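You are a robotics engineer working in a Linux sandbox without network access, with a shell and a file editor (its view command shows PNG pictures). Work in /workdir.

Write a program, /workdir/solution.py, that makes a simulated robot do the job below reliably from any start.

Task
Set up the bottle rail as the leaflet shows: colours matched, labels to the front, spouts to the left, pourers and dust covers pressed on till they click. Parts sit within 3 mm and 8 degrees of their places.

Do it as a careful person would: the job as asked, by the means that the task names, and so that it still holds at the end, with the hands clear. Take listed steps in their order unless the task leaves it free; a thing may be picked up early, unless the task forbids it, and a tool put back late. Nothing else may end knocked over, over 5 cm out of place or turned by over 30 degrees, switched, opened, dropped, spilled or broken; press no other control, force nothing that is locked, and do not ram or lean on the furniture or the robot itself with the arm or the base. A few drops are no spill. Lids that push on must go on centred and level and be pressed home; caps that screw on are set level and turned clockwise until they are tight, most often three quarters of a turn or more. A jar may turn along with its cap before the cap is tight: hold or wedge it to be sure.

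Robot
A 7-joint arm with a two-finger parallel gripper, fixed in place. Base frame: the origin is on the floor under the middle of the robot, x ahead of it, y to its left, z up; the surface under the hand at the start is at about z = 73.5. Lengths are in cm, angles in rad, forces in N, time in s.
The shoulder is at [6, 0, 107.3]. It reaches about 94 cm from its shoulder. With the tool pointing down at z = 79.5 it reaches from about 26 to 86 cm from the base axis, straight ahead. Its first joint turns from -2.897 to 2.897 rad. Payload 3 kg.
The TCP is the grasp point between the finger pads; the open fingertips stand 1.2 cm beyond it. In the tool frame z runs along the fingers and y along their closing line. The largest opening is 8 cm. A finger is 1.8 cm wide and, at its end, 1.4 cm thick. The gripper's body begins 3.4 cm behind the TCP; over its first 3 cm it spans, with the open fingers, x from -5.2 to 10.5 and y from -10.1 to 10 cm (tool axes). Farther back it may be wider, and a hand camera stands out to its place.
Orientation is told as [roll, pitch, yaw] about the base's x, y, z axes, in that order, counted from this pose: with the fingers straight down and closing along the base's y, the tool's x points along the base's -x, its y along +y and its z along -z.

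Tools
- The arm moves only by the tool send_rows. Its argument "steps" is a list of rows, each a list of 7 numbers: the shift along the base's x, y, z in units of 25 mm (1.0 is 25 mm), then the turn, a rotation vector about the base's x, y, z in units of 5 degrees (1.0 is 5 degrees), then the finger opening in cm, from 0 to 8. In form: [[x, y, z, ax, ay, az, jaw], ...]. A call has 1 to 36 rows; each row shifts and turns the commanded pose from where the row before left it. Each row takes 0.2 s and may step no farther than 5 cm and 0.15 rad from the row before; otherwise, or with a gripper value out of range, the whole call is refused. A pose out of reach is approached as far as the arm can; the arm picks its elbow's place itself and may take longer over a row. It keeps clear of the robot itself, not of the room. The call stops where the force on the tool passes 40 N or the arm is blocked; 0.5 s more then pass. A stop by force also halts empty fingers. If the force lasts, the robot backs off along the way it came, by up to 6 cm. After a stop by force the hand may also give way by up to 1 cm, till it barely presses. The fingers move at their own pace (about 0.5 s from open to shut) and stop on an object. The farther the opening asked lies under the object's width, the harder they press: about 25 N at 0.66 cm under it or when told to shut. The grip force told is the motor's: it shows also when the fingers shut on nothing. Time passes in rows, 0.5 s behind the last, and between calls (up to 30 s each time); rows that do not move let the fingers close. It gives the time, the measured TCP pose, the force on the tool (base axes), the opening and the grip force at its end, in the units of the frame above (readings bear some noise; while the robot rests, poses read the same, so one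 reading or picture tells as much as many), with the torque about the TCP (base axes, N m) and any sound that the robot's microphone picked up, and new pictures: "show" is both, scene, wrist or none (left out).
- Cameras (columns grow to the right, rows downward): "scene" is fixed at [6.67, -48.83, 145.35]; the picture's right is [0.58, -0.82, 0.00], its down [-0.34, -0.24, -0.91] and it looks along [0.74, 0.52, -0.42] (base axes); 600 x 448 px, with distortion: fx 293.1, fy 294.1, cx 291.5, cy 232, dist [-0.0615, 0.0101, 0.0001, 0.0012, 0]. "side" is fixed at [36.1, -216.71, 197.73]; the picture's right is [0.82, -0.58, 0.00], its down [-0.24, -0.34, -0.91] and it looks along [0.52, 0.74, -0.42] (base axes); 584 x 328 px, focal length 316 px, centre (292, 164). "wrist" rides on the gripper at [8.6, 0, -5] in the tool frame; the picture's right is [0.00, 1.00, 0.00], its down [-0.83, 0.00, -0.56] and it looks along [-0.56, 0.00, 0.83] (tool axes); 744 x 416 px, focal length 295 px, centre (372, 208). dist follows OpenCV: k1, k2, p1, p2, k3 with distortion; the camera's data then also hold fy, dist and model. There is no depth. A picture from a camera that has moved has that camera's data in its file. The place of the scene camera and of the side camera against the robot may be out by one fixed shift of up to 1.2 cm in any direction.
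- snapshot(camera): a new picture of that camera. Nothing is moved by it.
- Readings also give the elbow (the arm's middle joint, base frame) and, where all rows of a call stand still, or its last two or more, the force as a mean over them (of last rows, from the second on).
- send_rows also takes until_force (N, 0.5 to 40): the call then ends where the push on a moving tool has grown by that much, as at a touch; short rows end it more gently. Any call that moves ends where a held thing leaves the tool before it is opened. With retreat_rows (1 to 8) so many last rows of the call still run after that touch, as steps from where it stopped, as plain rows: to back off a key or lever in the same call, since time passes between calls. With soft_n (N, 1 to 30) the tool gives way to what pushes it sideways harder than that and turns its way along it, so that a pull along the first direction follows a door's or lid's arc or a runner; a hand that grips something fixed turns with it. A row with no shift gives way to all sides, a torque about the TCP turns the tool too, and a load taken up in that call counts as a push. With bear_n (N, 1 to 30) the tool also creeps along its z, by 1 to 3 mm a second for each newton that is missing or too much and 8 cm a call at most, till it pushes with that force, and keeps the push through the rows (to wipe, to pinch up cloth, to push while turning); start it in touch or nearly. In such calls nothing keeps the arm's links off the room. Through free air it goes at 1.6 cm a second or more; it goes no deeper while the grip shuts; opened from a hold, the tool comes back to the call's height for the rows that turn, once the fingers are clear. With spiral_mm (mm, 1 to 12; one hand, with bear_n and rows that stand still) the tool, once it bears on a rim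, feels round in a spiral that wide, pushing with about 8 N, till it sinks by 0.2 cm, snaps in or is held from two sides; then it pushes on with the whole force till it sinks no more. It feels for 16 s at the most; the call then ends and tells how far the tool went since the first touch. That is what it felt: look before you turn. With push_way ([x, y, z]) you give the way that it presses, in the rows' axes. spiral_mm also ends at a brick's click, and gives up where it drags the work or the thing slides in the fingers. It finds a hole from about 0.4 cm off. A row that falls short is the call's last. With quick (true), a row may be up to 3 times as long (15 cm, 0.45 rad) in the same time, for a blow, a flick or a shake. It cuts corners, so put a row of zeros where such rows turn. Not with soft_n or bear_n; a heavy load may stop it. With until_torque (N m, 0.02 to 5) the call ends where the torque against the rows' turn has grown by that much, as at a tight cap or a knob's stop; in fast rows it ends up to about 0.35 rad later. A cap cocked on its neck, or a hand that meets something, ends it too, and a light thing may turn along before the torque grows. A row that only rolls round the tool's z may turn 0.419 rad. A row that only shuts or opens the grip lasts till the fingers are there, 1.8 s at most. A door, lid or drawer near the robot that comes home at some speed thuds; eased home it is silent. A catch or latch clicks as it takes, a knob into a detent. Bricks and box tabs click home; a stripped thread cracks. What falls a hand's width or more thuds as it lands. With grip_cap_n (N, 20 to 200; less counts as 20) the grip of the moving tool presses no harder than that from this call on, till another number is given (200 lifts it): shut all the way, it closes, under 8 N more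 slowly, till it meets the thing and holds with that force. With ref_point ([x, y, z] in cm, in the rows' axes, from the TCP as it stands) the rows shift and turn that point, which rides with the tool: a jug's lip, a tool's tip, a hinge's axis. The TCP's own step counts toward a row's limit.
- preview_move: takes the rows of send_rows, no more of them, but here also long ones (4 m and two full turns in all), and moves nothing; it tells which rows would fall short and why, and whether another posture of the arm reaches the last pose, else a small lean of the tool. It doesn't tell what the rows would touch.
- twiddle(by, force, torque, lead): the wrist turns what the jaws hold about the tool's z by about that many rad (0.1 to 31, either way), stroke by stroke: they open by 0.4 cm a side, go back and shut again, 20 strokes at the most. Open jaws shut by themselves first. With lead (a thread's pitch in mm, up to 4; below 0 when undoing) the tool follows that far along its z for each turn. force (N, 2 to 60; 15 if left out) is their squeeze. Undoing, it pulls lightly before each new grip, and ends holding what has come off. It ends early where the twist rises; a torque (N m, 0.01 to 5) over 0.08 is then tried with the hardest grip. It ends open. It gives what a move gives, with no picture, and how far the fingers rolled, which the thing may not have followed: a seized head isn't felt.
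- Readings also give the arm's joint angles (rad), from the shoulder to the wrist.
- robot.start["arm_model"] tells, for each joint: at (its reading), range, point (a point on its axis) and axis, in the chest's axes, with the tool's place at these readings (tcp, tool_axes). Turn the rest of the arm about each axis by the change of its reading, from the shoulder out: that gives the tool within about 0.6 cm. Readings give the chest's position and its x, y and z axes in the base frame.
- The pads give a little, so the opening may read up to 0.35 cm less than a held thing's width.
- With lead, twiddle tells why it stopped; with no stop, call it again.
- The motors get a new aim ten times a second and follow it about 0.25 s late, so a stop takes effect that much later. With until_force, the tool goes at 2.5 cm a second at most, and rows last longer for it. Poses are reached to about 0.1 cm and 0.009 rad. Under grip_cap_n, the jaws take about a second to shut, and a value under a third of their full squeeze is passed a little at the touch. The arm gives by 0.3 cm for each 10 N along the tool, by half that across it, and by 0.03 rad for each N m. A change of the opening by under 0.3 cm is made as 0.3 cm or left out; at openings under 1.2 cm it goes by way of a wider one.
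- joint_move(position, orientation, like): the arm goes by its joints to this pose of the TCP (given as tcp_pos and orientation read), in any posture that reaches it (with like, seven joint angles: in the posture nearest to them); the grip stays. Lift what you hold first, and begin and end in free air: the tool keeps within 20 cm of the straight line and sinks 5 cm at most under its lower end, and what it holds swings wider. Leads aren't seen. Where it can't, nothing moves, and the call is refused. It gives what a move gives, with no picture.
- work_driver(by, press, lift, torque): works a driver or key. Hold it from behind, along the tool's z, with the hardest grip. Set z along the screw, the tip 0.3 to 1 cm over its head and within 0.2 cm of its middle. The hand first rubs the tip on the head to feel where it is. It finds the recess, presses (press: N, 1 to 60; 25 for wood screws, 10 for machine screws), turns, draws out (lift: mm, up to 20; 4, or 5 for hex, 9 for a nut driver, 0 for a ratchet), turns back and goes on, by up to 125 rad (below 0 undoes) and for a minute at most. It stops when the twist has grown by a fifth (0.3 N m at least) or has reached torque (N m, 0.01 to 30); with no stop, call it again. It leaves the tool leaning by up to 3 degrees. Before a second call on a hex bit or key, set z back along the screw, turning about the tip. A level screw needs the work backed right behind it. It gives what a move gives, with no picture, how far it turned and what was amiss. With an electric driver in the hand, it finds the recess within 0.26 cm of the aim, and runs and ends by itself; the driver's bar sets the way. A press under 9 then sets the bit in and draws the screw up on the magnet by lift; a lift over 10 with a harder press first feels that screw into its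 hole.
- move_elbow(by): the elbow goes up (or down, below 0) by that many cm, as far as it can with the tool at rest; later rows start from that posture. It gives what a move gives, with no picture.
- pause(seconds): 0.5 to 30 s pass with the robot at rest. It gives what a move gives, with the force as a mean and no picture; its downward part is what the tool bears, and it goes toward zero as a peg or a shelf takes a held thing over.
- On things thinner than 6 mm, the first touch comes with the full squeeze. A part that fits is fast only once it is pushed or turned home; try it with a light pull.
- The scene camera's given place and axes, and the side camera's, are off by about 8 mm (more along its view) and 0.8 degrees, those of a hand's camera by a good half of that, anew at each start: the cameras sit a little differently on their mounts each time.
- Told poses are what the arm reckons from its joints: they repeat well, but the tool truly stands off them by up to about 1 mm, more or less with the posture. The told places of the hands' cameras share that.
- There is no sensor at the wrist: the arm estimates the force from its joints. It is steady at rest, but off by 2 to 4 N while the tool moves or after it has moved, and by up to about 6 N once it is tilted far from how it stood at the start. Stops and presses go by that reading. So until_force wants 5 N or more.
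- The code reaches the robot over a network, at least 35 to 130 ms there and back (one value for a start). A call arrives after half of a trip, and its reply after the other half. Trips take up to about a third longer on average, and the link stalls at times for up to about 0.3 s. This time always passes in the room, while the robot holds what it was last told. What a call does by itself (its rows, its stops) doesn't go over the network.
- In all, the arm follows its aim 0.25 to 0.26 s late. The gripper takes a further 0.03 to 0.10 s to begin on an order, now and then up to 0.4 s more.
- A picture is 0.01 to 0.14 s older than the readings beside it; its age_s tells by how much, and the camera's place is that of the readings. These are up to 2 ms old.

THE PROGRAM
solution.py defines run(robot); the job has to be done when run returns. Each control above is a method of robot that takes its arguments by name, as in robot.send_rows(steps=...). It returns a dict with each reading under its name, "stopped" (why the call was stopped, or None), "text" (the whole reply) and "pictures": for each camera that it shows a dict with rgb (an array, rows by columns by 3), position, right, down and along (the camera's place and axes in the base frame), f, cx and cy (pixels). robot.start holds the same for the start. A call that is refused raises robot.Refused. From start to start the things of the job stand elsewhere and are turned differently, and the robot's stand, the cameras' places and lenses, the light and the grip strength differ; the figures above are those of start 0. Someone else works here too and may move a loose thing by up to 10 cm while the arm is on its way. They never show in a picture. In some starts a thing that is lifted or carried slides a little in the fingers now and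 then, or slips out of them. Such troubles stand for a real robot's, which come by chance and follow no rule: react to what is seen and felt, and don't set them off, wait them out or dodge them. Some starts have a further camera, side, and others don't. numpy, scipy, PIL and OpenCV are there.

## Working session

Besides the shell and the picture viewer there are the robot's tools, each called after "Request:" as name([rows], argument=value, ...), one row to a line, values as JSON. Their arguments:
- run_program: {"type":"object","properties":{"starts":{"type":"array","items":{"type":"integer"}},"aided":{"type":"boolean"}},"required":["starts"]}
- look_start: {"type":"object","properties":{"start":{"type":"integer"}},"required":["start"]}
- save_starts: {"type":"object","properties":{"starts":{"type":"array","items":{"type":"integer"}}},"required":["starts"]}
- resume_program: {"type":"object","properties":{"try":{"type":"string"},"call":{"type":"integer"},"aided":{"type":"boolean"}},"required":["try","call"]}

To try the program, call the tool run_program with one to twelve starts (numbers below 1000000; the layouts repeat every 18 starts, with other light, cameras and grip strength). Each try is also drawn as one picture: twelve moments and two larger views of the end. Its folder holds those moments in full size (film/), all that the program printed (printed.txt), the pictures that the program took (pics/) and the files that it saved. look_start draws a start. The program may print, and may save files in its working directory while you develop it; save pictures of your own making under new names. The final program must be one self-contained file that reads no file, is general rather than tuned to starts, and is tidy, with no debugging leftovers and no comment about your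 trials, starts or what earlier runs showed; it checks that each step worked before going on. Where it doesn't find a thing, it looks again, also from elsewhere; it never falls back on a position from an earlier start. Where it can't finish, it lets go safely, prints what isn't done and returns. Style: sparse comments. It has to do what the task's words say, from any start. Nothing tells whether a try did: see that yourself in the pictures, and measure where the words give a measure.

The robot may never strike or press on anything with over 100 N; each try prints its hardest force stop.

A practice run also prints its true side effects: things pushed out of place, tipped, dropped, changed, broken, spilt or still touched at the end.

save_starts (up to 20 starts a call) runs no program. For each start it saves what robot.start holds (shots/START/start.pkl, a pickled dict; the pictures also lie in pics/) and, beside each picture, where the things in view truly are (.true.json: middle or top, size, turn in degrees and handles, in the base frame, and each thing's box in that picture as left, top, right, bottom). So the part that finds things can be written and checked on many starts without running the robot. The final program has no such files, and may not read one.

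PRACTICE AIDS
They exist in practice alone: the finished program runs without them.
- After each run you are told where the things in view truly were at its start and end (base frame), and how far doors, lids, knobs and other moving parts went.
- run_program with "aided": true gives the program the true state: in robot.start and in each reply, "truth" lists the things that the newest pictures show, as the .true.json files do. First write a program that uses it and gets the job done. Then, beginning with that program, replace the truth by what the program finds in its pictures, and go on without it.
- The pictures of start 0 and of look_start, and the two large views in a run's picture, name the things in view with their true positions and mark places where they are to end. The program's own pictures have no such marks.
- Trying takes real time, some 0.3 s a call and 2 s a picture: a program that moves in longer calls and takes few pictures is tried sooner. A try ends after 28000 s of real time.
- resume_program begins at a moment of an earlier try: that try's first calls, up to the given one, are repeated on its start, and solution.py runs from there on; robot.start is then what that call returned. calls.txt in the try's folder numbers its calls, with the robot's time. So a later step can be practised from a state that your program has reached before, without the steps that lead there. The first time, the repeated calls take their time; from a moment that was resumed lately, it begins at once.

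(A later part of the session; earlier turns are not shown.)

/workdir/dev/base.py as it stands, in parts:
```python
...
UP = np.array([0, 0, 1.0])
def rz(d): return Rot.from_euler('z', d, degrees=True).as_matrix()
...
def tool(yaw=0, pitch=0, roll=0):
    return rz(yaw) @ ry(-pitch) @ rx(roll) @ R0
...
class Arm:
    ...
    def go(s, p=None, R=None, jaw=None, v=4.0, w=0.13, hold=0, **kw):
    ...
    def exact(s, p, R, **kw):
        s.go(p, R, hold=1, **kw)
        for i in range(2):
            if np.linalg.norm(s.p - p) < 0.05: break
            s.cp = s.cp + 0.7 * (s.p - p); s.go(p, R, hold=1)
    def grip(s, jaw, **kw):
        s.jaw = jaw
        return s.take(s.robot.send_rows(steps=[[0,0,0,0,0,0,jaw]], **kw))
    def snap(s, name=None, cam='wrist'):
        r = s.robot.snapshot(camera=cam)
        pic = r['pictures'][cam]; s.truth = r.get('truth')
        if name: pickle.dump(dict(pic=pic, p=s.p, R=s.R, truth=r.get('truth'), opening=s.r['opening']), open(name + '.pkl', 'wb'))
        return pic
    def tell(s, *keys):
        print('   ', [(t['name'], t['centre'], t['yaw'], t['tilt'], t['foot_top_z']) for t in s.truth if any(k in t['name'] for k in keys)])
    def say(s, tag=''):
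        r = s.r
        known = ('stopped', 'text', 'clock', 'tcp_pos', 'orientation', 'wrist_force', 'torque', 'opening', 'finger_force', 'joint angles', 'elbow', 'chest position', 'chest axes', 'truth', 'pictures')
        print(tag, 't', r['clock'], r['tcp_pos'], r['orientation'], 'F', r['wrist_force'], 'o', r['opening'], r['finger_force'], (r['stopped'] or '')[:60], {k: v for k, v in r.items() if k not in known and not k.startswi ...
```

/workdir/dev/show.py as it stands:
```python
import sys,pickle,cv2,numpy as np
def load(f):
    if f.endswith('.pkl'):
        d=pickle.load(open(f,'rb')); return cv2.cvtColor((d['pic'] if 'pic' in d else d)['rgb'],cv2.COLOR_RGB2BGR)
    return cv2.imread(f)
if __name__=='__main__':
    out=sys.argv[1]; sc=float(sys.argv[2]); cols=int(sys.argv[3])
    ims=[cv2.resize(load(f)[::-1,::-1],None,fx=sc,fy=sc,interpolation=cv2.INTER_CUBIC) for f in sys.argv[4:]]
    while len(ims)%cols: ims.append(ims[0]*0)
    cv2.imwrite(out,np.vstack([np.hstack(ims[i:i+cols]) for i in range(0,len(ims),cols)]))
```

Request:
resume_program(try="007_start0", call=66, aided=true)

```text
start 0: the program ran to its end; ended at 283 s after 165 calls; force stops 0; side effects: none; picture: runs/008_start0/film.png
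truly, at the start (base frame, cm): house gin bottle middle [69.0, -13.0, 82.6], turned -78.0 degrees; green neck ring middle [60.2, 44.5, 75.0], turned 33.0 degrees; house rum bottle middle [60.5, -8.0, 82.6], turned -110.0 degrees; red neck ring middle [71.6, 51.3, 75.0], turned -172.0 degrees; house vodka bottle middle [69.0, -3.0, 82.6], turned -65.0 degrees; blue neck ring middle [61.3, 23.4, 75.0], turned 58.0 degrees; house tequila bottle middle [60.5, -18.0, 82.6], turned -98.0 degrees; yellow neck ring middle [58.9, 54.6, 75.0], turned -110.0 degrees; green pourer middle [52.5, 47.0, 78.2], turned -50.0 degrees; dust cover middle [51.0, 8.0, 76.9], turned -90.0 degrees; red pourer middle [51.0, 32.0, 78.2], turned -150.0 degrees; dust cover middle [51.0, 1.0, 76.9], turned -90.0 degrees; blue pourer middle [52.0, 57.6, 76.0], turned -164.0 degrees; dust cover middle [49.7, -5.0, 75.9], turned 87.0 degrees; yellow pourer middle [52.5, 39.5, 78.2], turned -15.0 degrees; dust cover middle [51.0, -13.0, 76.9], turned -90.0 degrees
truly, at the end (base frame, cm): house gin bottle middle [71.8, 29.3, 83.2], turned -90.0 degrees; green neck ring middle [71.9, 29.3, 88.3], turned 52.0 degrees; house rum bottle middle [72.0, 22.5, 83.2], turned -91.0 degrees; red neck ring middle [72.1, 22.5, 88.3], turned 160.0 degrees; house vodka bottle middle [72.0, 15.6, 83.2], turned -90.0 degrees; blue neck ring middle [72.0, 15.6, 88.3], turned 58.0 degrees; house tequila bottle middle [72.0, 8.7, 83.2], turned -90.0 degrees; yellow neck ring middle [71.9, 8.7, 88.3], turned 160.0 degrees; green pourer middle [71.8, 29.3, 93.5], turned -66.0 degrees; dust cover middle [51.0, 8.0, 76.9], turned -90.0 degrees; red pourer middle [72.0, 22.5, 93.5], turned -90.0 degrees; dust cover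 middle [51.0, 1.0, 76.9], turned -90.0 degrees; blue pourer middle [52.1, 57.1, 76.0], turned -75.0 degrees; dust cover middle [49.7, -5.0, 75.9], turned 87.0 degrees; yellow pourer middle [72.0, 8.7, 93.6], turned -101.0 degrees; dust cover middle [51.0, -13.0, 76.9], turned -90.0 degrees
 o 0.7 24.9  {}
press t 242.0 [71.99, 8.7, 94.6] [-0.004, 0.002, 1.581] F [-2.2, 2.1, 12.8] o 0.7 25.3  {}
press t 243.2 [71.99, 8.72, 94.6] [-0.006, 0.002, 1.581] F [-1.8, 1.3, 14.2] o 0.7 24.9  {}
press t 244.3 [72.01, 8.73, 94.58] [-0.007, 0.003, 1.581] F [-2.9, 0.8, 17.5] o 0.7 24.6  {}
    [('yellow pourer', [72.0, 8.7, 93.6], -101.0, 0, [90.0, 97.2])]
    [('house gin bottle', [72.0, 29.3, 83.2], -90.0, 0, [74.9, 91.4]), ('house rum bottle', [72.0, 22.5, 83.2], -91.0, 0, [74.9, 91.4]), ('house vodka bottle', [72.0, 15.6, 83.2], -90.0, 0, [74.9, 91.4]), ('house tequila bottle', [72.0, 8.7, 83.2], -90.0, 0, [74.9, 91.4]), ('yellow pourer', [72.0, 8.7, 93.6], -101.0, 0, [90.0, 97.2])]
at t 257.6 [52.46, 47.04, 79.24] [0.003, 0.0, 1.841] F [0.6, -0.2, -1.8] o 3.51 0.0  {}
grip green t 258.6 [52.51, 46.99, 79.26] [0.002, 0.002, 1.841] F [1.3, -0.9, -2.2] o 0.72 25.0  {'mean force': [0.73, -0.54, -1.97]}
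    [('green pourer', [52.4, 47.0, 78.2], -51.0, 0, [74.6, 81.8])]
    [('green pourer', [52.4, 47.0, 101.3], -51.0, 1, [97.6, 104.9])]
over t 267.1 [71.92, 29.33, 96.43] [0.003, -0.002, 1.578] F [1.2, 1.9, 0.9] o 0.72 25.0  {}
    [('green pourer', [71.9, 29.4, 95.4], -66.0, 1, [91.8, 99.0])]
down t 270.4 [72.02, 29.33, 94.62] [-0.002, -0.003, 1.58] F [-0.2, 3.0, 1.0] o 0.72 24.7 stopped in row 13: the force on the tool changed by as much  {}
    [('green pourer', [71.9, 29.4, 93.6], -66.0, 0, [90.0, 97.2])]
press t 271.6 [72.0, 29.32, 94.61] [0.002, 0.0, 1.58] F [0.0, 3.5, 3.2] o 0.72 25.1  {}
press t 272.8 [72.04, 29.33, 94.61] [0.002, 0.0, 1.58] F [-0.7, 3.0, 5.2] o 0.72 24.7  {}
press t 273.9 [72.03, 29.32, 94.6] [0.0, -0.002, 1.58] F [-0.5, 3.4, 8.1] o 0.72 25.2  {}
press t 275.1 [72.02, 29.35, 94.6] [-0.001, -0.002, 1.578] F [-0.1, 2.5, 9.5] o 0.72 25.3  {}
press t 276.3 [72.06, 29.36, 94.59] [-0.001, -0.002, 1.579] F [-1.2, 3.0, 12.7] o 0.72 24.7  {}
press t 277.4 [72.12, 29.34, 94.61] [-0.001, -0.002, 1.579] F [-1.8, 2.6, 14.4] o 0.72 24.8  {}
press t 278.6 [72.13, 29.35, 94.5] [-0.003, -0.002, 1.578] F [-3.0, 2.0, 16.3] o 0.72 25.3  {'heard': 'snap'}
    [('green pourer', [72.0, 29.4, 93.5], -66.0, 0, [89.9, 97.1])]
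    [('house gin bottle', [71.8, 29.3, 83.2], -90.0, 0, [74.9, 91.4]), ('house rum bottle', [72.0, 22.5, 83.2], -91.0, 0, [74.9, 91.4]), ('house vodka bottle', [72.0, 15.6, 83.2], -90.0, 0, [74.9, 91.4]), ('house tequila bottle', [72.0, 8.7, 83.2], -90.0, 0, [74.9, 91.4]), ('green pourer', [71.8, 29.3, 93.5], -66.0, 0, [89.9, 97.1])]
```

```bash
cd /workdir; sed "s/('house [a-z]* bottle', [^)]*), //g" runs/008_start0/printed.txt | cut -c1-190 | head -75; R=runs/008_start0;  python3 dev/show.py v/a.png 0.8 3 $R/r0green.pkl $R/r1red.pkl $R/r2blue.pkl $R/r3yellow.pkl $R/p0red.pkl $R/p1red.pkl $R/p2green.pkl $R/p3red.pkl $R/p3green.pkl $R/p4red.pkl $R/p6green.pkl runs/007_start0/b2red.pkl
```

```text
at t 97.3 [60.14, 44.6, 76.15] [0.009, 0.014, -0.34] F [-2.0, 0.2, 5.2] o 5.6 0.1  {}
grip green t 98.8 [60.14, 44.61, 76.16] [0.007, 0.012, -0.344] F [-0.8, -0.4, 5.4] o 4.09 24.8  {'mean force': [-1.05, -0.34, 5.45]}
    [('green neck ring', [60.2, 44.4, 96.6], 32.0, 1, [95.9, 97.2])]
over t 104.7 [71.98, 29.27, 93.34] [0.005, -0.004, 0.002] F [-0.1, 0.5, -0.6] o 4.09 24.9  {}
    [('green neck ring', [72.1, 29.2, 92.2], 52.0, 1, [91.6, 92.8])]
down t 107.8 [72.01, 29.3, 89.48] [0.005, -0.004, 0.002] F [-1.6, 1.6, 0.5] o 4.09 25.1 stopped in row 12: the force on the tool changed by as much  {}
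    [('green neck ring', [72.1, 29.3, 88.3], 52.0, 0, [87.7, 88.9]), ('house tequila bottle', [71.9, 8.7, 83.2], -90.0, 0, [74.9, 91.4])]
at t 117.6 [61.29, 23.34, 75.82] [0.005, -0.004, 0.002] F [-0.5, 0.9, -0.8] o 5.57 0.0  {}
grip blue t 119.1 [61.29, 23.35, 75.82] [0.005, -0.004, 0.002] F [-0.4, 0.9, -1.0] o 4.12 24.6  {'mean force': [-0.48, 0.89, -0.93]}
    [('blue neck ring', [61.3, 23.4, 96.9], 58.0, 0, [96.3, 97.6])]
over t 127.3 [71.98, 15.64, 93.36] [0.005, -0.004, 0.002] F [-2.0, 0.7, -0.9] o 4.12 25.0  {}
    [('blue neck ring', [72.0, 15.6, 92.5], 58.0, 0, [91.9, 93.1])]
down t 130.4 [71.99, 15.64, 89.18] [0.005, -0.004, 0.002] F [-0.9, -1.0, -0.3] o 4.12 24.8 stopped in row 12: the force on the tool changed by as much  {}
    [('blue neck ring', [72.0, 15.6, 88.3], 58.0, 0, [87.7, 88.9]), ('house tequila bottle', [71.9, 8.7, 83.2], -90.0, 0, [74.9, 91.4])]
at t 141.6 [71.27, 51.14, 75.87] [0.0, -0.389, 0.529] F [-1.3, 2.9, -0.5] o 5.63 0.0  {}
grip red t 142.5 [71.27, 51.14, 75.87] [0.0, -0.389, 0.529] F [-1.5, 2.8, -0.8] o 4.09 25.3  {'mean force': [-1.49, 2.76, -0.85]}
    [('red neck ring', [71.7, 51.3, 97.0], -172.0, 0, [96.4, 97.6])]
over t 150.0 [71.72, 22.43, 93.5] [0.0, -0.384, 0.005] F [-2.1, 1.1, -1.3] o 4.09 24.8  {}
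    [('red neck ring', [72.1, 22.4, 92.6], 158.0, 0, [92.0, 93.2])]
down t 153.2 [71.8, 22.47, 89.35] [0.0, -0.384, 0.005] F [-1.1, 0.3, -1.0] o 4.06 25.3 stopped in row 13: the force on the tool changed by as much  {}
    [('red neck ring', [72.1, 22.4, 88.3], 160.0, 0, [87.7, 88.9]), ('house tequila bottle', [71.9, 8.7, 83.2], -90.0, 0, [74.9, 91.4])]
at t 164.8 [58.93, 54.61, 75.75] [0.007, -0.002, 1.574] F [-0.4, 1.0, -1.9] o 5.57 0.0  {}
grip yellow t 165.8 [58.93, 54.62, 75.76] [0.007, -0.002, 1.574] F [-0.5, 1.0, -1.7] o 4.06 24.7  {'mean force': [-0.5, 0.96, -1.74]}
    [('yellow neck ring', [58.9, 54.6, 97.0], -110.0, 0, [96.4, 97.6])]
over t 174.3 [71.95, 8.71, 93.32] [0.005, -0.002, 0.01] F [-0.7, 1.0, -0.8] o 4.06 24.6  {}
    [('yellow neck ring', [71.9, 8.7, 92.5], 160.0, 0, [91.9, 93.2])]
down t 177.3 [71.86, 8.75, 89.1] [0.005, -0.002, 0.002] F [-1.4, 0.0, 0.1] o 4.06 25.6 stopped in row 12: the force on the tool changed by as much  {}
    [('yellow neck ring', [71.9, 8.7, 88.3], 160.0, 0, [87.7, 88.9])]
at t 188.0 [51.01, 32.01, 79.19] [0.002, -0.005, 0.526] F [-3.0, 0.5, -0.4] o 3.45 0.0  {}
grip red t 189.0 [51.02, 32.01, 79.19] [0.002, -0.005, 0.526] F [-3.0, 0.5, -0.3] o 0.7 25.2  {'mean force': [-2.96, 0.51, -0.37]}
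    [('red pourer', [51.0, 32.0, 78.2], -150.0, 0, [74.6, 81.8])]
    [('red pourer', [51.0, 32.0, 101.2], -150.0, 0, [97.6, 104.9])]
over t 197.1 [72.03, 22.49, 96.45] [0.005, -0.002, 1.571] F [-2.2, 0.7, -1.4] o 0.7 24.6  {}
    [('red pourer', [72.0, 22.5, 95.5], -90.0, 0, [91.8, 99.1])]
down t 200.4 [72.05, 22.5, 94.59] [0.005, -0.002, 1.571] F [-2.2, 3.2, -0.1] o 0.7 25.2 stopped in row 13: the force on the tool changed by as much  {}
    [('red pourer', [72.0, 22.5, 93.6], -90.0, 0, [90.0, 97.2])]
press t 201.6 [72.06, 22.52, 94.58] [0.003, -0.002, 1.571] F [-2.6, 3.0, 3.1] o 0.7 24.9  {}
press t 202.8 [72.03, 22.5, 94.57] [0.002, -0.004, 1.571] F [-1.9, 3.5, 4.3] o 0.7 24.7  {}
press t 203.9 [72.05, 22.5, 94.57] [0.0, -0.004, 1.571] F [-2.7, 3.0, 7.5] o 0.7 24.7  {}
press t 205.1 [72.1, 22.53, 94.57] [0.0, -0.002, 1.571] F [-3.7, 2.2, 9.2] o 0.7 25.5  {}
press t 206.3 [72.08, 22.53, 94.56] [-0.002, -0.003, 1.573] F [-3.8, 2.3, 12.2] o 0.7 25.3  {}
press t 207.4 [72.09, 22.53, 94.55] [-0.002, -0.003, 1.573] F [-4.1, 2.2, 13.7] o 0.7 25.0  {}
press t 208.6 [72.09, 22.54, 94.45] [-0.002, -0.003, 1.571] F [-5.1, 2.4, 15.8] o 0.7 24.6  {'heard': 'snap'}
    [('red pourer', [72.1, 22.5, 93.5], -90.0, 0, [89.9, 97.1])]
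    [('red pourer', [72.0, 22.5, 93.5], -90.0, 0, [89.9, 97.1])]
at t 222.5 [52.49, 39.51, 79.25] [0.003, -0.002, 3.093] F [-0.5, 1.1, -1.5] o 3.51 0.0  {}
grip yellow t 223.5 [52.49, 39.51, 79.25] [0.003, -0.002, 3.093] F [-0.5, 1.2, -1.4] o 0.7 24.4  {'mean force': [-0.47, 1.22, -1.43]}
    [('yellow pourer', [52.5, 39.5, 78.2], -15.0, 0, [74.6, 81.8])]
    [('yellow pourer', [52.5, 39.6, 101.3], -15.0, 0, [97.6, 104.9])]
over t 233.0 [71.87, 8.64, 96.43] [0.002, 0.003, 1.581] F [-2.2, 1.8, -1.3] o 0.7 24.7  {}
    [('yellow pourer', [71.9, 8.6, 95.4], -101.0, 0, [91.8, 99.0])]
down t 236.1 [71.95, 8.68, 94.65] [0.002, 0.003, 1.581] F [-0.6, 1.5, -0.4] o 0.7 24.8 stopped in row 12: the force on the tool changed by as much  {}
    [('yellow pourer', [72.0, 8.7, 93.6], -101.0, 0, [90.0, 97.2])]
press t 237.4 [71.93, 8.66, 94.64] [0.0, 0.002, 1.581] F [0.0, 2.2, 2.5] o 0.7 25.2  {}
press t 238.5 [71.96, 8.67, 94.63] [0.0, 0.002, 1.581] F [-0.9, 1.6, 4.4] o 0.7 24.5  {}
press t 239.7 [71.94, 8.7, 94.63] [-0.004, 0.002, 1.581] F [0.0, 1.2, 7.5] o 0.7 24.9  {}
press t 240.8 [71.99, 8.72, 94.61] [-0.002, 0.002, 1.581] F [-2.2, 1.6, 9.4] o 0.7 24.9  {}
press t 242.0 [71.99, 8.7, 94.6] [-0.004, 0.002, 1.581] F [-2.2, 2.1, 12.8] o 0.7 25.3  {}
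press t 243.2 [71.99, 8.72, 94.6] [-0.006, 0.002, 1.581] F [-1.8, 1.3, 14.2] o 0.7 24.9  {}
press t 244.3 [72.01, 8.73, 94.58] [-0.007, 0.003, 1.581] F [-2.9, 0.8, 17.5] o 0.7 24.6  {}
    [('yellow pourer', [72.0, 8.7, 93.6], -101.0, 0, [90.0, 97.2])]
    [('yellow pourer', [72.0, 8.7, 93.6], -101.0, 0, [90.0, 97.2])]
at t 257.6 [52.46, 47.04, 79.24] [0.003, 0.0, 1.841] F [0.6, -0.2, -1.8] o 3.51 0.0  {}
grip green t 258.6 [52.51, 46.99, 79.26] [0.002, 0.002, 1.841] F [1.3, -0.9, -2.2] o 0.72 25.0  {'mean force': [0.73, -0.54, -1.97]}
    [('green pourer', [52.4, 47.0, 78.2], -51.0, 0, [74.6, 81.8])]
    [('green pourer', [52.4, 47.0, 101.3], -51.0, 1, [97.6, 104.9])]
over t 267.1 [71.92, 29.33, 96.43] [0.003, -0.002, 1.578] F [1.2, 1.9, 0.9] o 0.72 25.0  {}
    [('green pourer', [71.9, 29.4, 95.4], -66.0, 1, [91.8, 99.0])]
down t 270.4 [72.02, 29.33, 94.62] [-0.002, -0.003, 1.58] F [-0.2, 3.0, 1.0] o 0.72 24.7 stopped in row 13: the force on the tool changed by as much  {}
    [('green pourer', [71.9, 29.4, 93.6], -66.0, 0, [90.0, 97.2])]
press t 271.6 [72.0, 29.32, 94.61] [0.002, 0.0, 1.58] F [0.0, 3.5, 3.2] o 0.72 25.1  {}
press t 272.8 [72.04, 29.33, 94.61] [0.002, 0.0, 1.58] F [-0.7, 3.0, 5.2] o 0.72 24.7  {}
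press t 273.9 [72.03, 29.32, 94.6] [0.0, -0.002, 1.58] F [-0.5, 3.4, 8.1] o 0.72 25.2  {}
press t 275.1 [72.02, 29.35, 94.6] [-0.001, -0.002, 1.578] F [-0.1, 2.5, 9.5] o 0.72 25.3  {}
press t 276.3 [72.06, 29.36, 94.59] [-0.001, -0.002, 1.579] F [-1.2, 3.0, 12.7] o 0.72 24.7  {}
```

View /workdir/v/a.png

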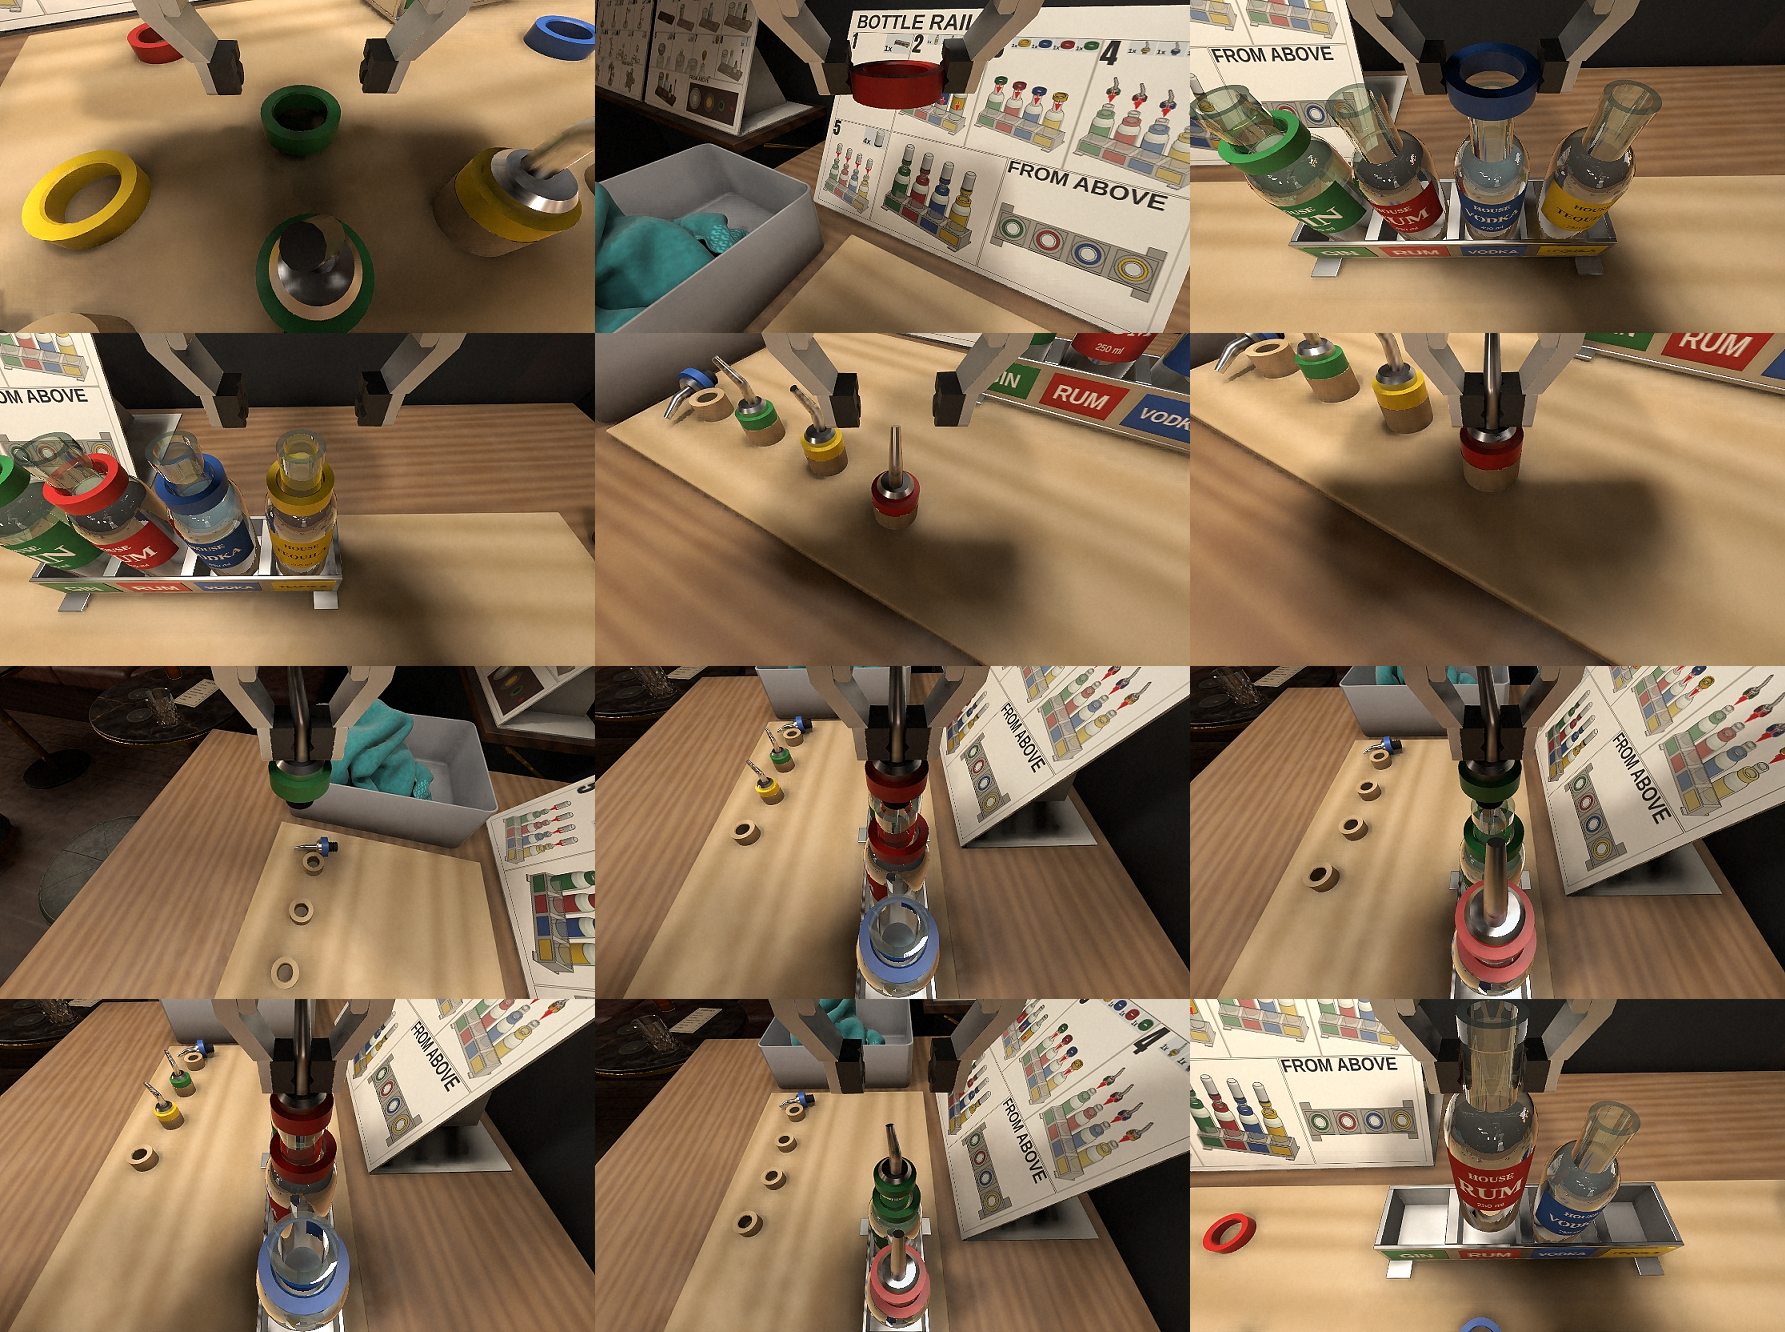

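```bash
cd /workdir; tail -2 runs/008_start0/calls.txt; cat dev/base.py > solution.py; cat >> solution.py <<'EOF'

def run(robot):
    a = Arm(robot)
    B = dict(green=(71.8, 29.3), red=(72, 22.5), blue=(72, 15.6), yellow=(72, 8.7))
    a.go([60, 20, 105], tool(0), jaw=5)
    for c, x, y, off in (('red', 51, 8, 0.3), ('green', 51, 1, 0.15)):
        R = tool(0); p = np.array([x, y, 78.0])
        a.go(p + 26 * UP, R, jaw=5); a.exact(p + 4 * UP, R); a.snap('c0' + c); a.go(p, v=1, hold=1); a.grip(0); a.say('grip ' + c)
        a.go(p + 5 * UP, v=2, hold=1); a.snap('c1' + c); a.go(p + 25 * UP, v=3, hold=1); a.tell('cover')
        p = np.array([*B[c], 92.5 + 3.6]); o = np.array([0, off, 0])
        a.go(p + 7 * UP + o); a.exact(p + 5.3 * UP + o, R); a.say('over'); a.snap('c2' + c); a.tell('cover')
        a.go(p + 1.0 * UP + o, v=0.3, until_force=5); a.say('down1'); a.snap('c3' + c); a.tell('cover')
        a.go(p + 1.0 * UP, hold=1); a.say('centre')
        a.go(p - 1.0 * UP, v=0.2, until_force=5); a.say('down2'); a.snap('c4' + c); a.tell('cover')
        if c == 'green':
            a.grip(4); a.go(a.cp + 5 * UP); a.snap('c4b' + c); a.tell('cover'); a.grip(0.8); a.go(a.cp - 4 * UP, v=0.2, until_force=5); a.say('top')
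        for k in range(8):
            a.go(a.cp - 0.2 * UP, v=0.1, hold=1); a.say('press')
            if a.r['wrist_force'][2] > 28 or 'heard' in a.r: break
        a.go(a.p, v=0.3); a.say('relax'); a.grip(5); a.go(p + 7 * UP, v=2); a.snap('c5' + c); a.tell('cover')
    # lying cover, top toward -3 degrees
    R = tool(-3, -45); ax = rz(-3) @ [1, 0, 0]; c0 = np.array([49.7, -5.0, 75.93]); p = c0 + 0.6 * ax + 0.1 * UP
    a.go(p + 25 * UP, tool(0), jaw=4.6); a.go(p + 12 * UP, R); a.snap('l0'); a.exact(p + 4 * UP, R); a.snap('l1'); a.go(p, v=0.5, hold=1, until_force=6); a.say('at'); a.grip(0); a.say('grip')
    q = a.R.T @ (c0 - 2.55 * ax - a.p)
    a.go(p + 5 * UP, v=2, hold=1); a.snap('l2'); a.tell('cover'); a.go(p + 25 * UP)
    R = tool(0, 45); p = np.array([*B['yellow'], 92.5]) - R @ q; o = np.array([0, 0.2, 0])
    a.go(p + 8 * UP + o, R); a.exact(p + 5.3 * UP + o, R); a.say('over'); print(a.r['joint angles']); a.snap('l3'); a.tell('cover')
    a.go(p + 1.0 * UP + o, v=0.3, until_force=5); a.say('down1'); a.go(p + 1.0 * UP, hold=1)
    a.go(p - 1.0 * UP, v=0.2, until_force=5); a.say('down2'); a.snap('l4'); a.tell('cover', 'yellow pour')
    a.grip(4); a.go(a.cp - 5 * R[:, 2], v=1); a.snap('l5'); a.tell('cover', 'yellow pour')
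    a.go([*B['yellow'], 102], tool(0), jaw=0.8); a.go(a.cp - 5 * UP, v=0.2, until_force=5); a.say('top')
    for k in range(10):
        a.go(a.cp - 0.2 * UP, v=0.1, hold=1); a.say('press')
        if a.r['wrist_force'][2] > 32: break
    a.go(a.cp + 5 * UP); a.snap('l6'); a.tell('cover', 'yellow pour')
    a.go([62, 19, 102], tool(0, 0), jaw=8); a.go([62, 19, 97], tool(0, 25), hold=1); a.snap('e0'); a.tell('cover', 'pourer')
    a.go([52, 54, 95], tool(60, 0)); a.go([52, 57, 88], tool(80, -10), hold=1); a.snap('e1'); a.tell('blue pour')
EOF
```

```text
230 283.3 s send_rows
231 283.4 s snapshot
```

Request:
resume_program(try="008_start0", call=231, aided=true)

```text
start 0: the program ran to its end; ended at 419 s after 106 calls; force stops 0; side effects: none; picture: runs/009_start0/film.png
truly, at the start (base frame, cm): house gin bottle middle [69.0, -13.0, 82.6], turned -78.0 degrees; green neck ring middle [60.2, 44.5, 75.0], turned 33.0 degrees; house rum bottle middle [60.5, -8.0, 82.6], turned -110.0 degrees; red neck ring middle [71.6, 51.3, 75.0], turned -172.0 degrees; house vodka bottle middle [69.0, -3.0, 82.6], turned -65.0 degrees; blue neck ring middle [61.3, 23.4, 75.0], turned 58.0 degrees; house tequila bottle middle [60.5, -18.0, 82.6], turned -98.0 degrees; yellow neck ring middle [58.9, 54.6, 75.0], turned -110.0 degrees; green pourer middle [52.5, 47.0, 78.2], turned -50.0 degrees; dust cover middle [51.0, 8.0, 76.9], turned -90.0 degrees; red pourer middle [51.0, 32.0, 78.2], turned -150.0 degrees; dust cover middle [51.0, 1.0, 76.9], turned -90.0 degrees; blue pourer middle [52.0, 57.6, 76.0], turned -164.0 degrees; dust cover middle [49.7, -5.0, 75.9], turned 87.0 degrees; yellow pourer middle [52.5, 39.5, 78.2], turned -15.0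 degrees; dust cover middle [51.0, -13.0, 76.9], turned -90.0 degrees
truly, at the end (base frame, cm): house gin bottle middle [71.8, 29.3, 83.2], turned -90.0 degrees; green neck ring middle [71.8, 29.3, 88.3], turned 52.0 degrees; house rum bottle middle [72.0, 22.5, 83.2], turned -91.0 degrees; red neck ring middle [72.2, 22.4, 88.3], turned 159.0 degrees; house vodka bottle middle [72.0, 15.6, 83.2], turned -90.0 degrees; blue neck ring middle [72.0, 15.6, 88.3], turned 58.0 degrees; house tequila bottle middle [72.0, 8.6, 83.2], turned -90.0 degrees; yellow neck ring middle [71.9, 8.6, 88.3], turned 160.0 degrees; green pourer middle [71.8, 29.3, 93.5], turned -81.0 degrees; dust cover middle [72.0, 22.5, 95.0], turned -90.0 degrees; red pourer middle [72.0, 22.5, 93.5], turned -90.0 degrees; dust cover middle [71.8, 29.3, 95.0], turned -91.0 degrees; blue pourer middle [52.1, 57.1, 76.0], turned -75.0 degrees; dust cover middle [72.0, 8.6, 95.0], turned 91.0 degrees; yellow pourer middle [72.0, 8.6, 93.5], turned -101.0 degrees; dust cover middle [51.0, -13.0, 76.9], turned -90.0 degrees
90.0, 0, [92.5, 97.6]), ('dust cover', [71.8, 29.3, 95.0], -91.0, 0, [92.5, 97.6]), ('dust cover', [72.0, 8.7, 95.3], 90.0, 0, [92.7, 97.8]), ('yellow pourer', [72.0, 8.7, 93.6], -101.0, 0, [90.0, 97.2]), ('dust cover', [50.9, -13.0, 76.9], -90.0, 0, [74.4, 79.5])]
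    [('dust cover', [72.0, 22.5, 95.0], -90.0, 0, [92.5, 97.6]), ('dust cover', [71.8, 29.3, 95.0], -91.0, 0, [92.5, 97.6]), ('dust cover', [72.0, 8.7, 95.3], 91.0, 0, [92.7, 97.8]), ('yellow pourer', [72.0, 8.7, 93.6], -101.0, 0, [90.0, 97.2]), ('dust cover', [50.9, -13.0, 76.9], -90.0, 0, [74.4, 79.5])]
top t 397.1 [72.02, 8.69, 99.06] [0.0, -0.002, 0.0] F [-2.2, 0.6, 1.8] o 0.81 0.1 stopped in row 17: the force on the tool changed by as much  {}
press t 398.5 [72.04, 8.69, 99.04] [0.0, -0.003, 0.0] F [-2.3, 0.8, 5.0] o 0.81 0.0  {}
press t 399.9 [72.08, 8.74, 99.02] [0.0, -0.003, 0.0] F [-3.0, 0.5, 8.3] o 0.81 0.0  {}
press t 401.2 [72.1, 8.76, 99.0] [0.0, -0.005, 0.0] F [-3.2, 0.5, 11.5] o 0.81 0.1  {}
press t 402.6 [72.07, 8.76, 98.91] [0.0, -0.005, 0.0] F [-4.4, 0.4, 12.3] o 0.81 0.1  {'heard': 'snap'}
press t 404.0 [72.1, 8.76, 98.9] [0.0, -0.007, 0.0] F [-4.1, 0.8, 15.7] o 0.81 0.1  {}
press t 405.3 [72.12, 8.77, 98.89] [0.0, -0.007, 0.0] F [-4.1, 0.4, 18.5] o 0.81 0.0  {}
press t 406.7 [72.11, 8.76, 98.82] [0.0, -0.009, 0.0] F [-4.2, 0.5, 18.9] o 0.81 0.0  {'heard': 'snap'}
press t 408.1 [72.12, 8.73, 98.81] [0.002, -0.011, 0.0] F [-4.9, 1.1, 22.0] o 0.81 0.0  {}
press t 409.4 [72.12, 8.76, 98.81] [0.0, -0.012, 0.0] F [-5.2, 0.3, 25.1] o 0.81 0.1  {}
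press t 410.8 [72.16, 8.78, 98.81] [0.0, -0.012, 0.0] F [-5.9, 0.1, 28.7] o 0.81 0.1  {}
    [('dust cover', [72.0, 22.5, 95.0], -90.0, 0, [92.5, 97.6]), ('dust cover', [71.8, 29.3, 95.0], -91.0, 0, [92.5, 97.6]), ('dust cover', [72.0, 8.6, 95.0], 91.0, 0, [92.5, 97.6]), ('yellow pourer', [72.0, 8.6, 93.5], -101.0, 0, [89.9, 97.1]), ('dust cover', [51.0, -13.0, 76.9], -90.0, 0, [74.4, 79.5])]
    [('green pourer', [71.8, 29.3, 93.5], -81.0, 0, [89.9, 97.1]), ('dust cover', [72.0, 22.5, 95.0], -90.0, 0, [92.5, 97.6]), ('red pourer', [72.0, 22.5, 93.5], -90.0, 0, [89.9, 97.1]), ('dust cover', [71.8, 29.3, 95.0], -91.0, 0, [92.5, 97.6]), ('blue pourer', [52.1, 57.1, 76.0], -75.0, 90, [74.0, 78.0]), ('dust cover', [72.0, 8.6, 95.0], 91.0, 0, [92.5, 97.6]), ('yellow pourer', [72.0, 8.6, 93.5], -101.0, 0, [89.9, 97.1]), ('dust cover', [51.0, -13.0, 76.9], -90.0, 0, [74.4, 79.5])]
    [('blue pourer', [52.1, 57.1, 76.0], -75.0, 90, [74.0, 78.0])]
```

```bash
cd /workdir; sed -E "s/\('dust cover', \[5[01]\.[0-9], [-0-9.]*, 76.9\][^)]*\),? ?//g; s/dust cover/c/g" runs/009_start0/printed.txt | cut -c1-220 | head -52; R=runs/009_start0;  python3 dev/show.py v/a.png 0.8 3 $R/c0red.pkl $R/c1red.pkl $R/c2red.pkl $R/c3red.pkl $R/c4bgreen.pkl $R/c5green.pkl $R/l0.pkl $R/l2.pkl $R/l3.pkl $R/l5.pkl $R/e0.pkl $R/e1.pkl
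```

```text
grip red t 295.7 [51.01, 8.03, 78.03] [0.0, -0.002, -0.003] F [-1.5, 0.8, -1.4] o 3.1 24.9  {'mean force': [-1.43, 0.8, -1.44]}
    [('c', [51.0, 8.0, 81.9], -90.0, 0, [79.4, 84.5]), ('c', [49.7, -5.0, 75.9], 87.0, 90, [74.4, 77.4]), ]
over t 302.2 [71.97, 22.82, 101.38] [0.0, -0.002, -0.003] F [-0.7, 1.3, -1.0] o 3.1 25.3  {}
    [('c', [72.0, 22.8, 100.3], -90.0, 0, [97.8, 102.9]), ('c', [49.7, -5.0, 75.9], 87.0, 90, [74.4, 77.4]), ]
down1 t 305.9 [72.01, 22.82, 97.01] [-0.002, -0.002, -0.003] F [0.0, 0.8, 2.4] o 3.1 24.8  {}
    [('c', [72.0, 22.8, 95.9], -90.0, 0, [93.4, 98.5]), ('c', [49.7, -5.0, 75.9], 87.0, 90, [74.4, 77.4]), ]
centre t 306.9 [71.96, 22.46, 97.07] [0.0, -0.002, -0.003] F [0.3, 1.1, 1.7] o 3.1 25.3  {}
down2 t 308.7 [72.03, 22.5, 96.23] [0.0, -0.002, -0.003] F [0.4, 0.8, 2.3] o 3.1 24.8 stopped in row 6: the force on the tool changed by as much a {}
    [('c', [72.0, 22.5, 95.2], -90.0, 0, [92.6, 97.7]), ('c', [49.7, -5.0, 75.9], 87.0, 90, [74.4, 77.4]), ]
press t 310.1 [72.04, 22.51, 96.22] [0.0, -0.003, -0.003] F [0.1, 0.8, 5.4] o 3.1 24.8  {}
press t 311.5 [72.05, 22.51, 96.21] [0.0, -0.003, -0.003] F [-0.6, 0.5, 8.5] o 3.1 25.0  {}
press t 312.9 [72.04, 22.51, 96.21] [0.0, -0.006, -0.004] F [-0.3, 0.5, 11.3] o 3.1 25.2  {}
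press t 314.2 [72.06, 22.51, 96.2] [0.0, -0.007, -0.003] F [-1.4, 0.5, 14.6] o 3.1 24.7  {}
press t 315.6 [72.06, 22.51, 96.19] [0.002, -0.009, -0.003] F [-1.5, 0.5, 17.7] o 3.1 25.3  {}
press t 317.0 [72.06, 22.53, 96.11] [0.0, -0.007, -0.003] F [-2.9, -1.1, 19.3] o 3.1 25.0  {'heard': 'snap'}
relax t 317.7 [72.06, 22.53, 96.11] [0.0, -0.007, -0.003] F [-2.9, -1.0, 19.4] o 3.1 24.9  {'mean force': [-2.9, -1.02, 19.41]}
    [('c', [72.0, 22.5, 95.0], -90.0, 0, [92.5, 97.6]), ('c', [49.7, -5.0, 75.9], 87.0, 90, [74.4, 77.4]), ]
grip green t 327.3 [50.92, 1.04, 78.02] [0.004, 0.0, -0.003] F [-2.1, 0.2, 0.0] o 3.1 24.9  {'mean force': [-2.07, 0.27, 0.05]}
    [('c', [72.0, 22.5, 95.0], -90.0, 0, [92.5, 97.6]), ('c', [51.1, 0.9, 82.0], -90.0, 0, [79.4, 84.5]), ('c', [49.7, -5.0, 75.9], 87.0, 90, [74.4, 77.4]), ]
over t 336.1 [71.79, 29.51, 101.34] [0.005, 0.0, -0.003] F [-1.8, 1.9, 0.1] o 3.1 24.5  {}
    [('c', [72.0, 22.5, 95.0], -90.0, 0, [92.5, 97.6]), ('c', [71.9, 29.5, 100.3], -90.0, 0, [97.7, 102.8]), ('c', [49.7, -5.0, 75.9], 87.0, 90, [74.4, 77.4]), ]
down1 t 339.8 [71.8, 29.45, 96.98] [0.005, 0.0, -0.003] F [-2.5, -0.5, -0.8] o 3.1 25.2  {}
    [('c', [72.0, 22.5, 95.0], -90.0, 0, [92.5, 97.6]), ('c', [71.9, 29.4, 95.9], -90.0, 0, [93.4, 98.5]), ('c', [49.7, -5.0, 75.9], 87.0, 90, [74.4, 77.4]), ]
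centre t 340.8 [71.76, 29.33, 97.0] [0.005, 0.0, -0.003] F [-2.1, -0.1, -0.8] o 3.1 24.7  {}
down2 t 342.7 [71.8, 29.31, 96.25] [0.005, 0.0, -0.003] F [-1.7, -0.1, -0.7] o 3.1 25.2 stopped in row 7: the force on the tool changed by as much a {}
    [('c', [72.0, 22.5, 95.0], -90.0, 0, [92.5, 97.6]), ('c', [71.8, 29.3, 95.2], -89.0, 2, [92.6, 97.8]), ('c', [49.7, -5.0, 75.9], 87.0, 90, [74.4, 77.4]), ]
    [('c', [72.0, 22.5, 95.0], -90.0, 0, [92.5, 97.6]), ('c', [71.7, 29.3, 95.2], -91.0, 0, [92.6, 97.7]), ('c', [49.7, -5.0, 75.9], 87.0, 90, [74.4, 77.4]), ]
top t 348.9 [71.8, 29.34, 98.96] [0.005, 0.0, -0.003] F [-1.9, 0.1, 1.7] o 0.81 0.1 stopped in row 13: the force on the tool changed by as much  {}
press t 350.3 [71.81, 29.34, 98.95] [0.005, -0.002, -0.003] F [-2.0, 0.0, 4.6] o 0.81 0.1  {}
press t 351.6 [71.8, 29.33, 98.94] [0.005, -0.003, -0.002] F [-1.6, 0.4, 7.2] o 0.81 0.4  {}
press t 353.0 [71.82, 29.33, 98.93] [0.007, -0.005, -0.002] F [-2.2, -0.1, 10.1] o 0.81 0.3  {}
press t 354.4 [71.85, 29.34, 98.93] [0.007, -0.007, -0.002] F [-2.6, -0.4, 13.3] o 0.81 0.3  {}
press t 355.7 [71.87, 29.33, 98.91] [0.007, -0.007, -0.002] F [-2.9, -0.5, 16.4] o 0.81 0.0  {}
press t 357.1 [71.91, 29.33, 98.9] [0.009, -0.009, -0.002] F [-3.6, -0.9, 19.3] o 0.81 0.2  {}
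press t 358.4 [71.91, 29.35, 98.81] [0.007, -0.007, -0.002] F [-4.7, -1.2, 21.7] o 0.81 0.1  {'heard': 'snap'}
relax t 359.2 [71.9, 29.35, 98.81] [0.007, -0.007, -0.002] F [-4.4, -1.4, 20.4] o 0.81 0.2  {}
    [('c', [72.0, 22.5, 95.0], -90.0, 0, [92.5, 97.6]), ('c', [71.8, 29.3, 95.0], -91.0, 0, [92.5, 97.6]), ('c', [49.7, -5.0, 75.9], 87.0, 90, [74.4, 77.4]), ]
at t 372.6 [50.36, -5.03, 76.94] [0.0, 0.782, -0.052] F [-0.3, 1.6, -0.5] o 4.64 0.2 stopped in row 8: the force on the tool changed by as much a {}
grip t 373.5 [50.28, -4.95, 76.93] [-0.002, 0.782, -0.054] F [-1.0, 1.1, 0.1] o 2.99 25.0  {'mean force': [-0.55, 1.16, 0.16]}
    [('c', [72.0, 22.5, 95.0], -90.0, 0, [92.5, 97.6]), ('c', [71.8, 29.3, 95.0], -91.0, 0, [92.5, 97.6]), ('c', [49.6, -5.0, 80.0], 87.0, 90, [78.5, 81.5]), ]
over t 381.9 [71.01, 8.98, 100.96] [0.0, -0.785, 0.002] F [-2.3, -1.1, 0.0] o 2.99 25.1  {}
[0.536, 0.286, -0.541, 2.173, -0.946, -0.117, 1.054]
    [('c', [72.0, 22.5, 95.0], -90.0, 0, [92.5, 97.6]), ('c', [71.8, 29.3, 95.0], -91.0, 0, [92.5, 97.6]), ('c', [72.0, 9.0, 100.3], 90.0, 0, [97.8, 102.9]), ]
down1 t 385.5 [70.9, 9.0, 96.58] [0.0, -0.785, 0.002] F [-0.4, 0.3, -1.1] o 2.99 25.0  {}
down2 t 388.3 [70.95, 8.73, 95.88] [0.0, -0.785, 0.002] F [0.4, 0.0, 0.2] o 2.99 24.8 stopped in row 6: the force on the tool changed by as much a {}
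    [('c', [72.0, 22.5, 95.0], -90.0, 0, [92.5, 97.6]), ('c', [71.8, 29.3, 95.0], -91.0, 0, [92.5, 97.6]), ('c', [72.0, 8.7, 95.3], 90.0, 0, [92.7, 97.8]), ('yellow pourer', [72.0, 8.7, 93.6], -101.0, 0, [90.0, 97.2]), ]
    [('c', [72.0, 22.5, 95.0], -90.0, 0, [92.5, 97.6]), ('c', [71.8, 29.3, 95.0], -91.0, 0, [92.5, 97.6]), ('c', [72.0, 8.7, 95.3], 91.0, 0, [92.7, 97.8]), ('yellow pourer', [72.0, 8.7, 93.6], -101.0, 0, [90.0, 97.2]), ]
top t 397.1 [72.02, 8.69, 99.06] [0.0, -0.002, 0.0] F [-2.2, 0.6, 1.8] o 0.81 0.1 stopped in row 17: the force on the tool changed by as much  {}
press t 398.5 [72.04, 8.69, 99.04] [0.0, -0.003, 0.0] F [-2.3, 0.8, 5.0] o 0.81 0.0  {}
press t 399.9 [72.08, 8.74, 99.02] [0.0, -0.003, 0.0] F [-3.0, 0.5, 8.3] o 0.81 0.0  {}
press t 401.2 [72.1, 8.76, 99.0] [0.0, -0.005, 0.0] F [-3.2, 0.5, 11.5] o 0.81 0.1  {}
press t 402.6 [72.07, 8.76, 98.91] [0.0, -0.005, 0.0] F [-4.4, 0.4, 12.3] o 0.81 0.1  {'heard': 'snap'}
```

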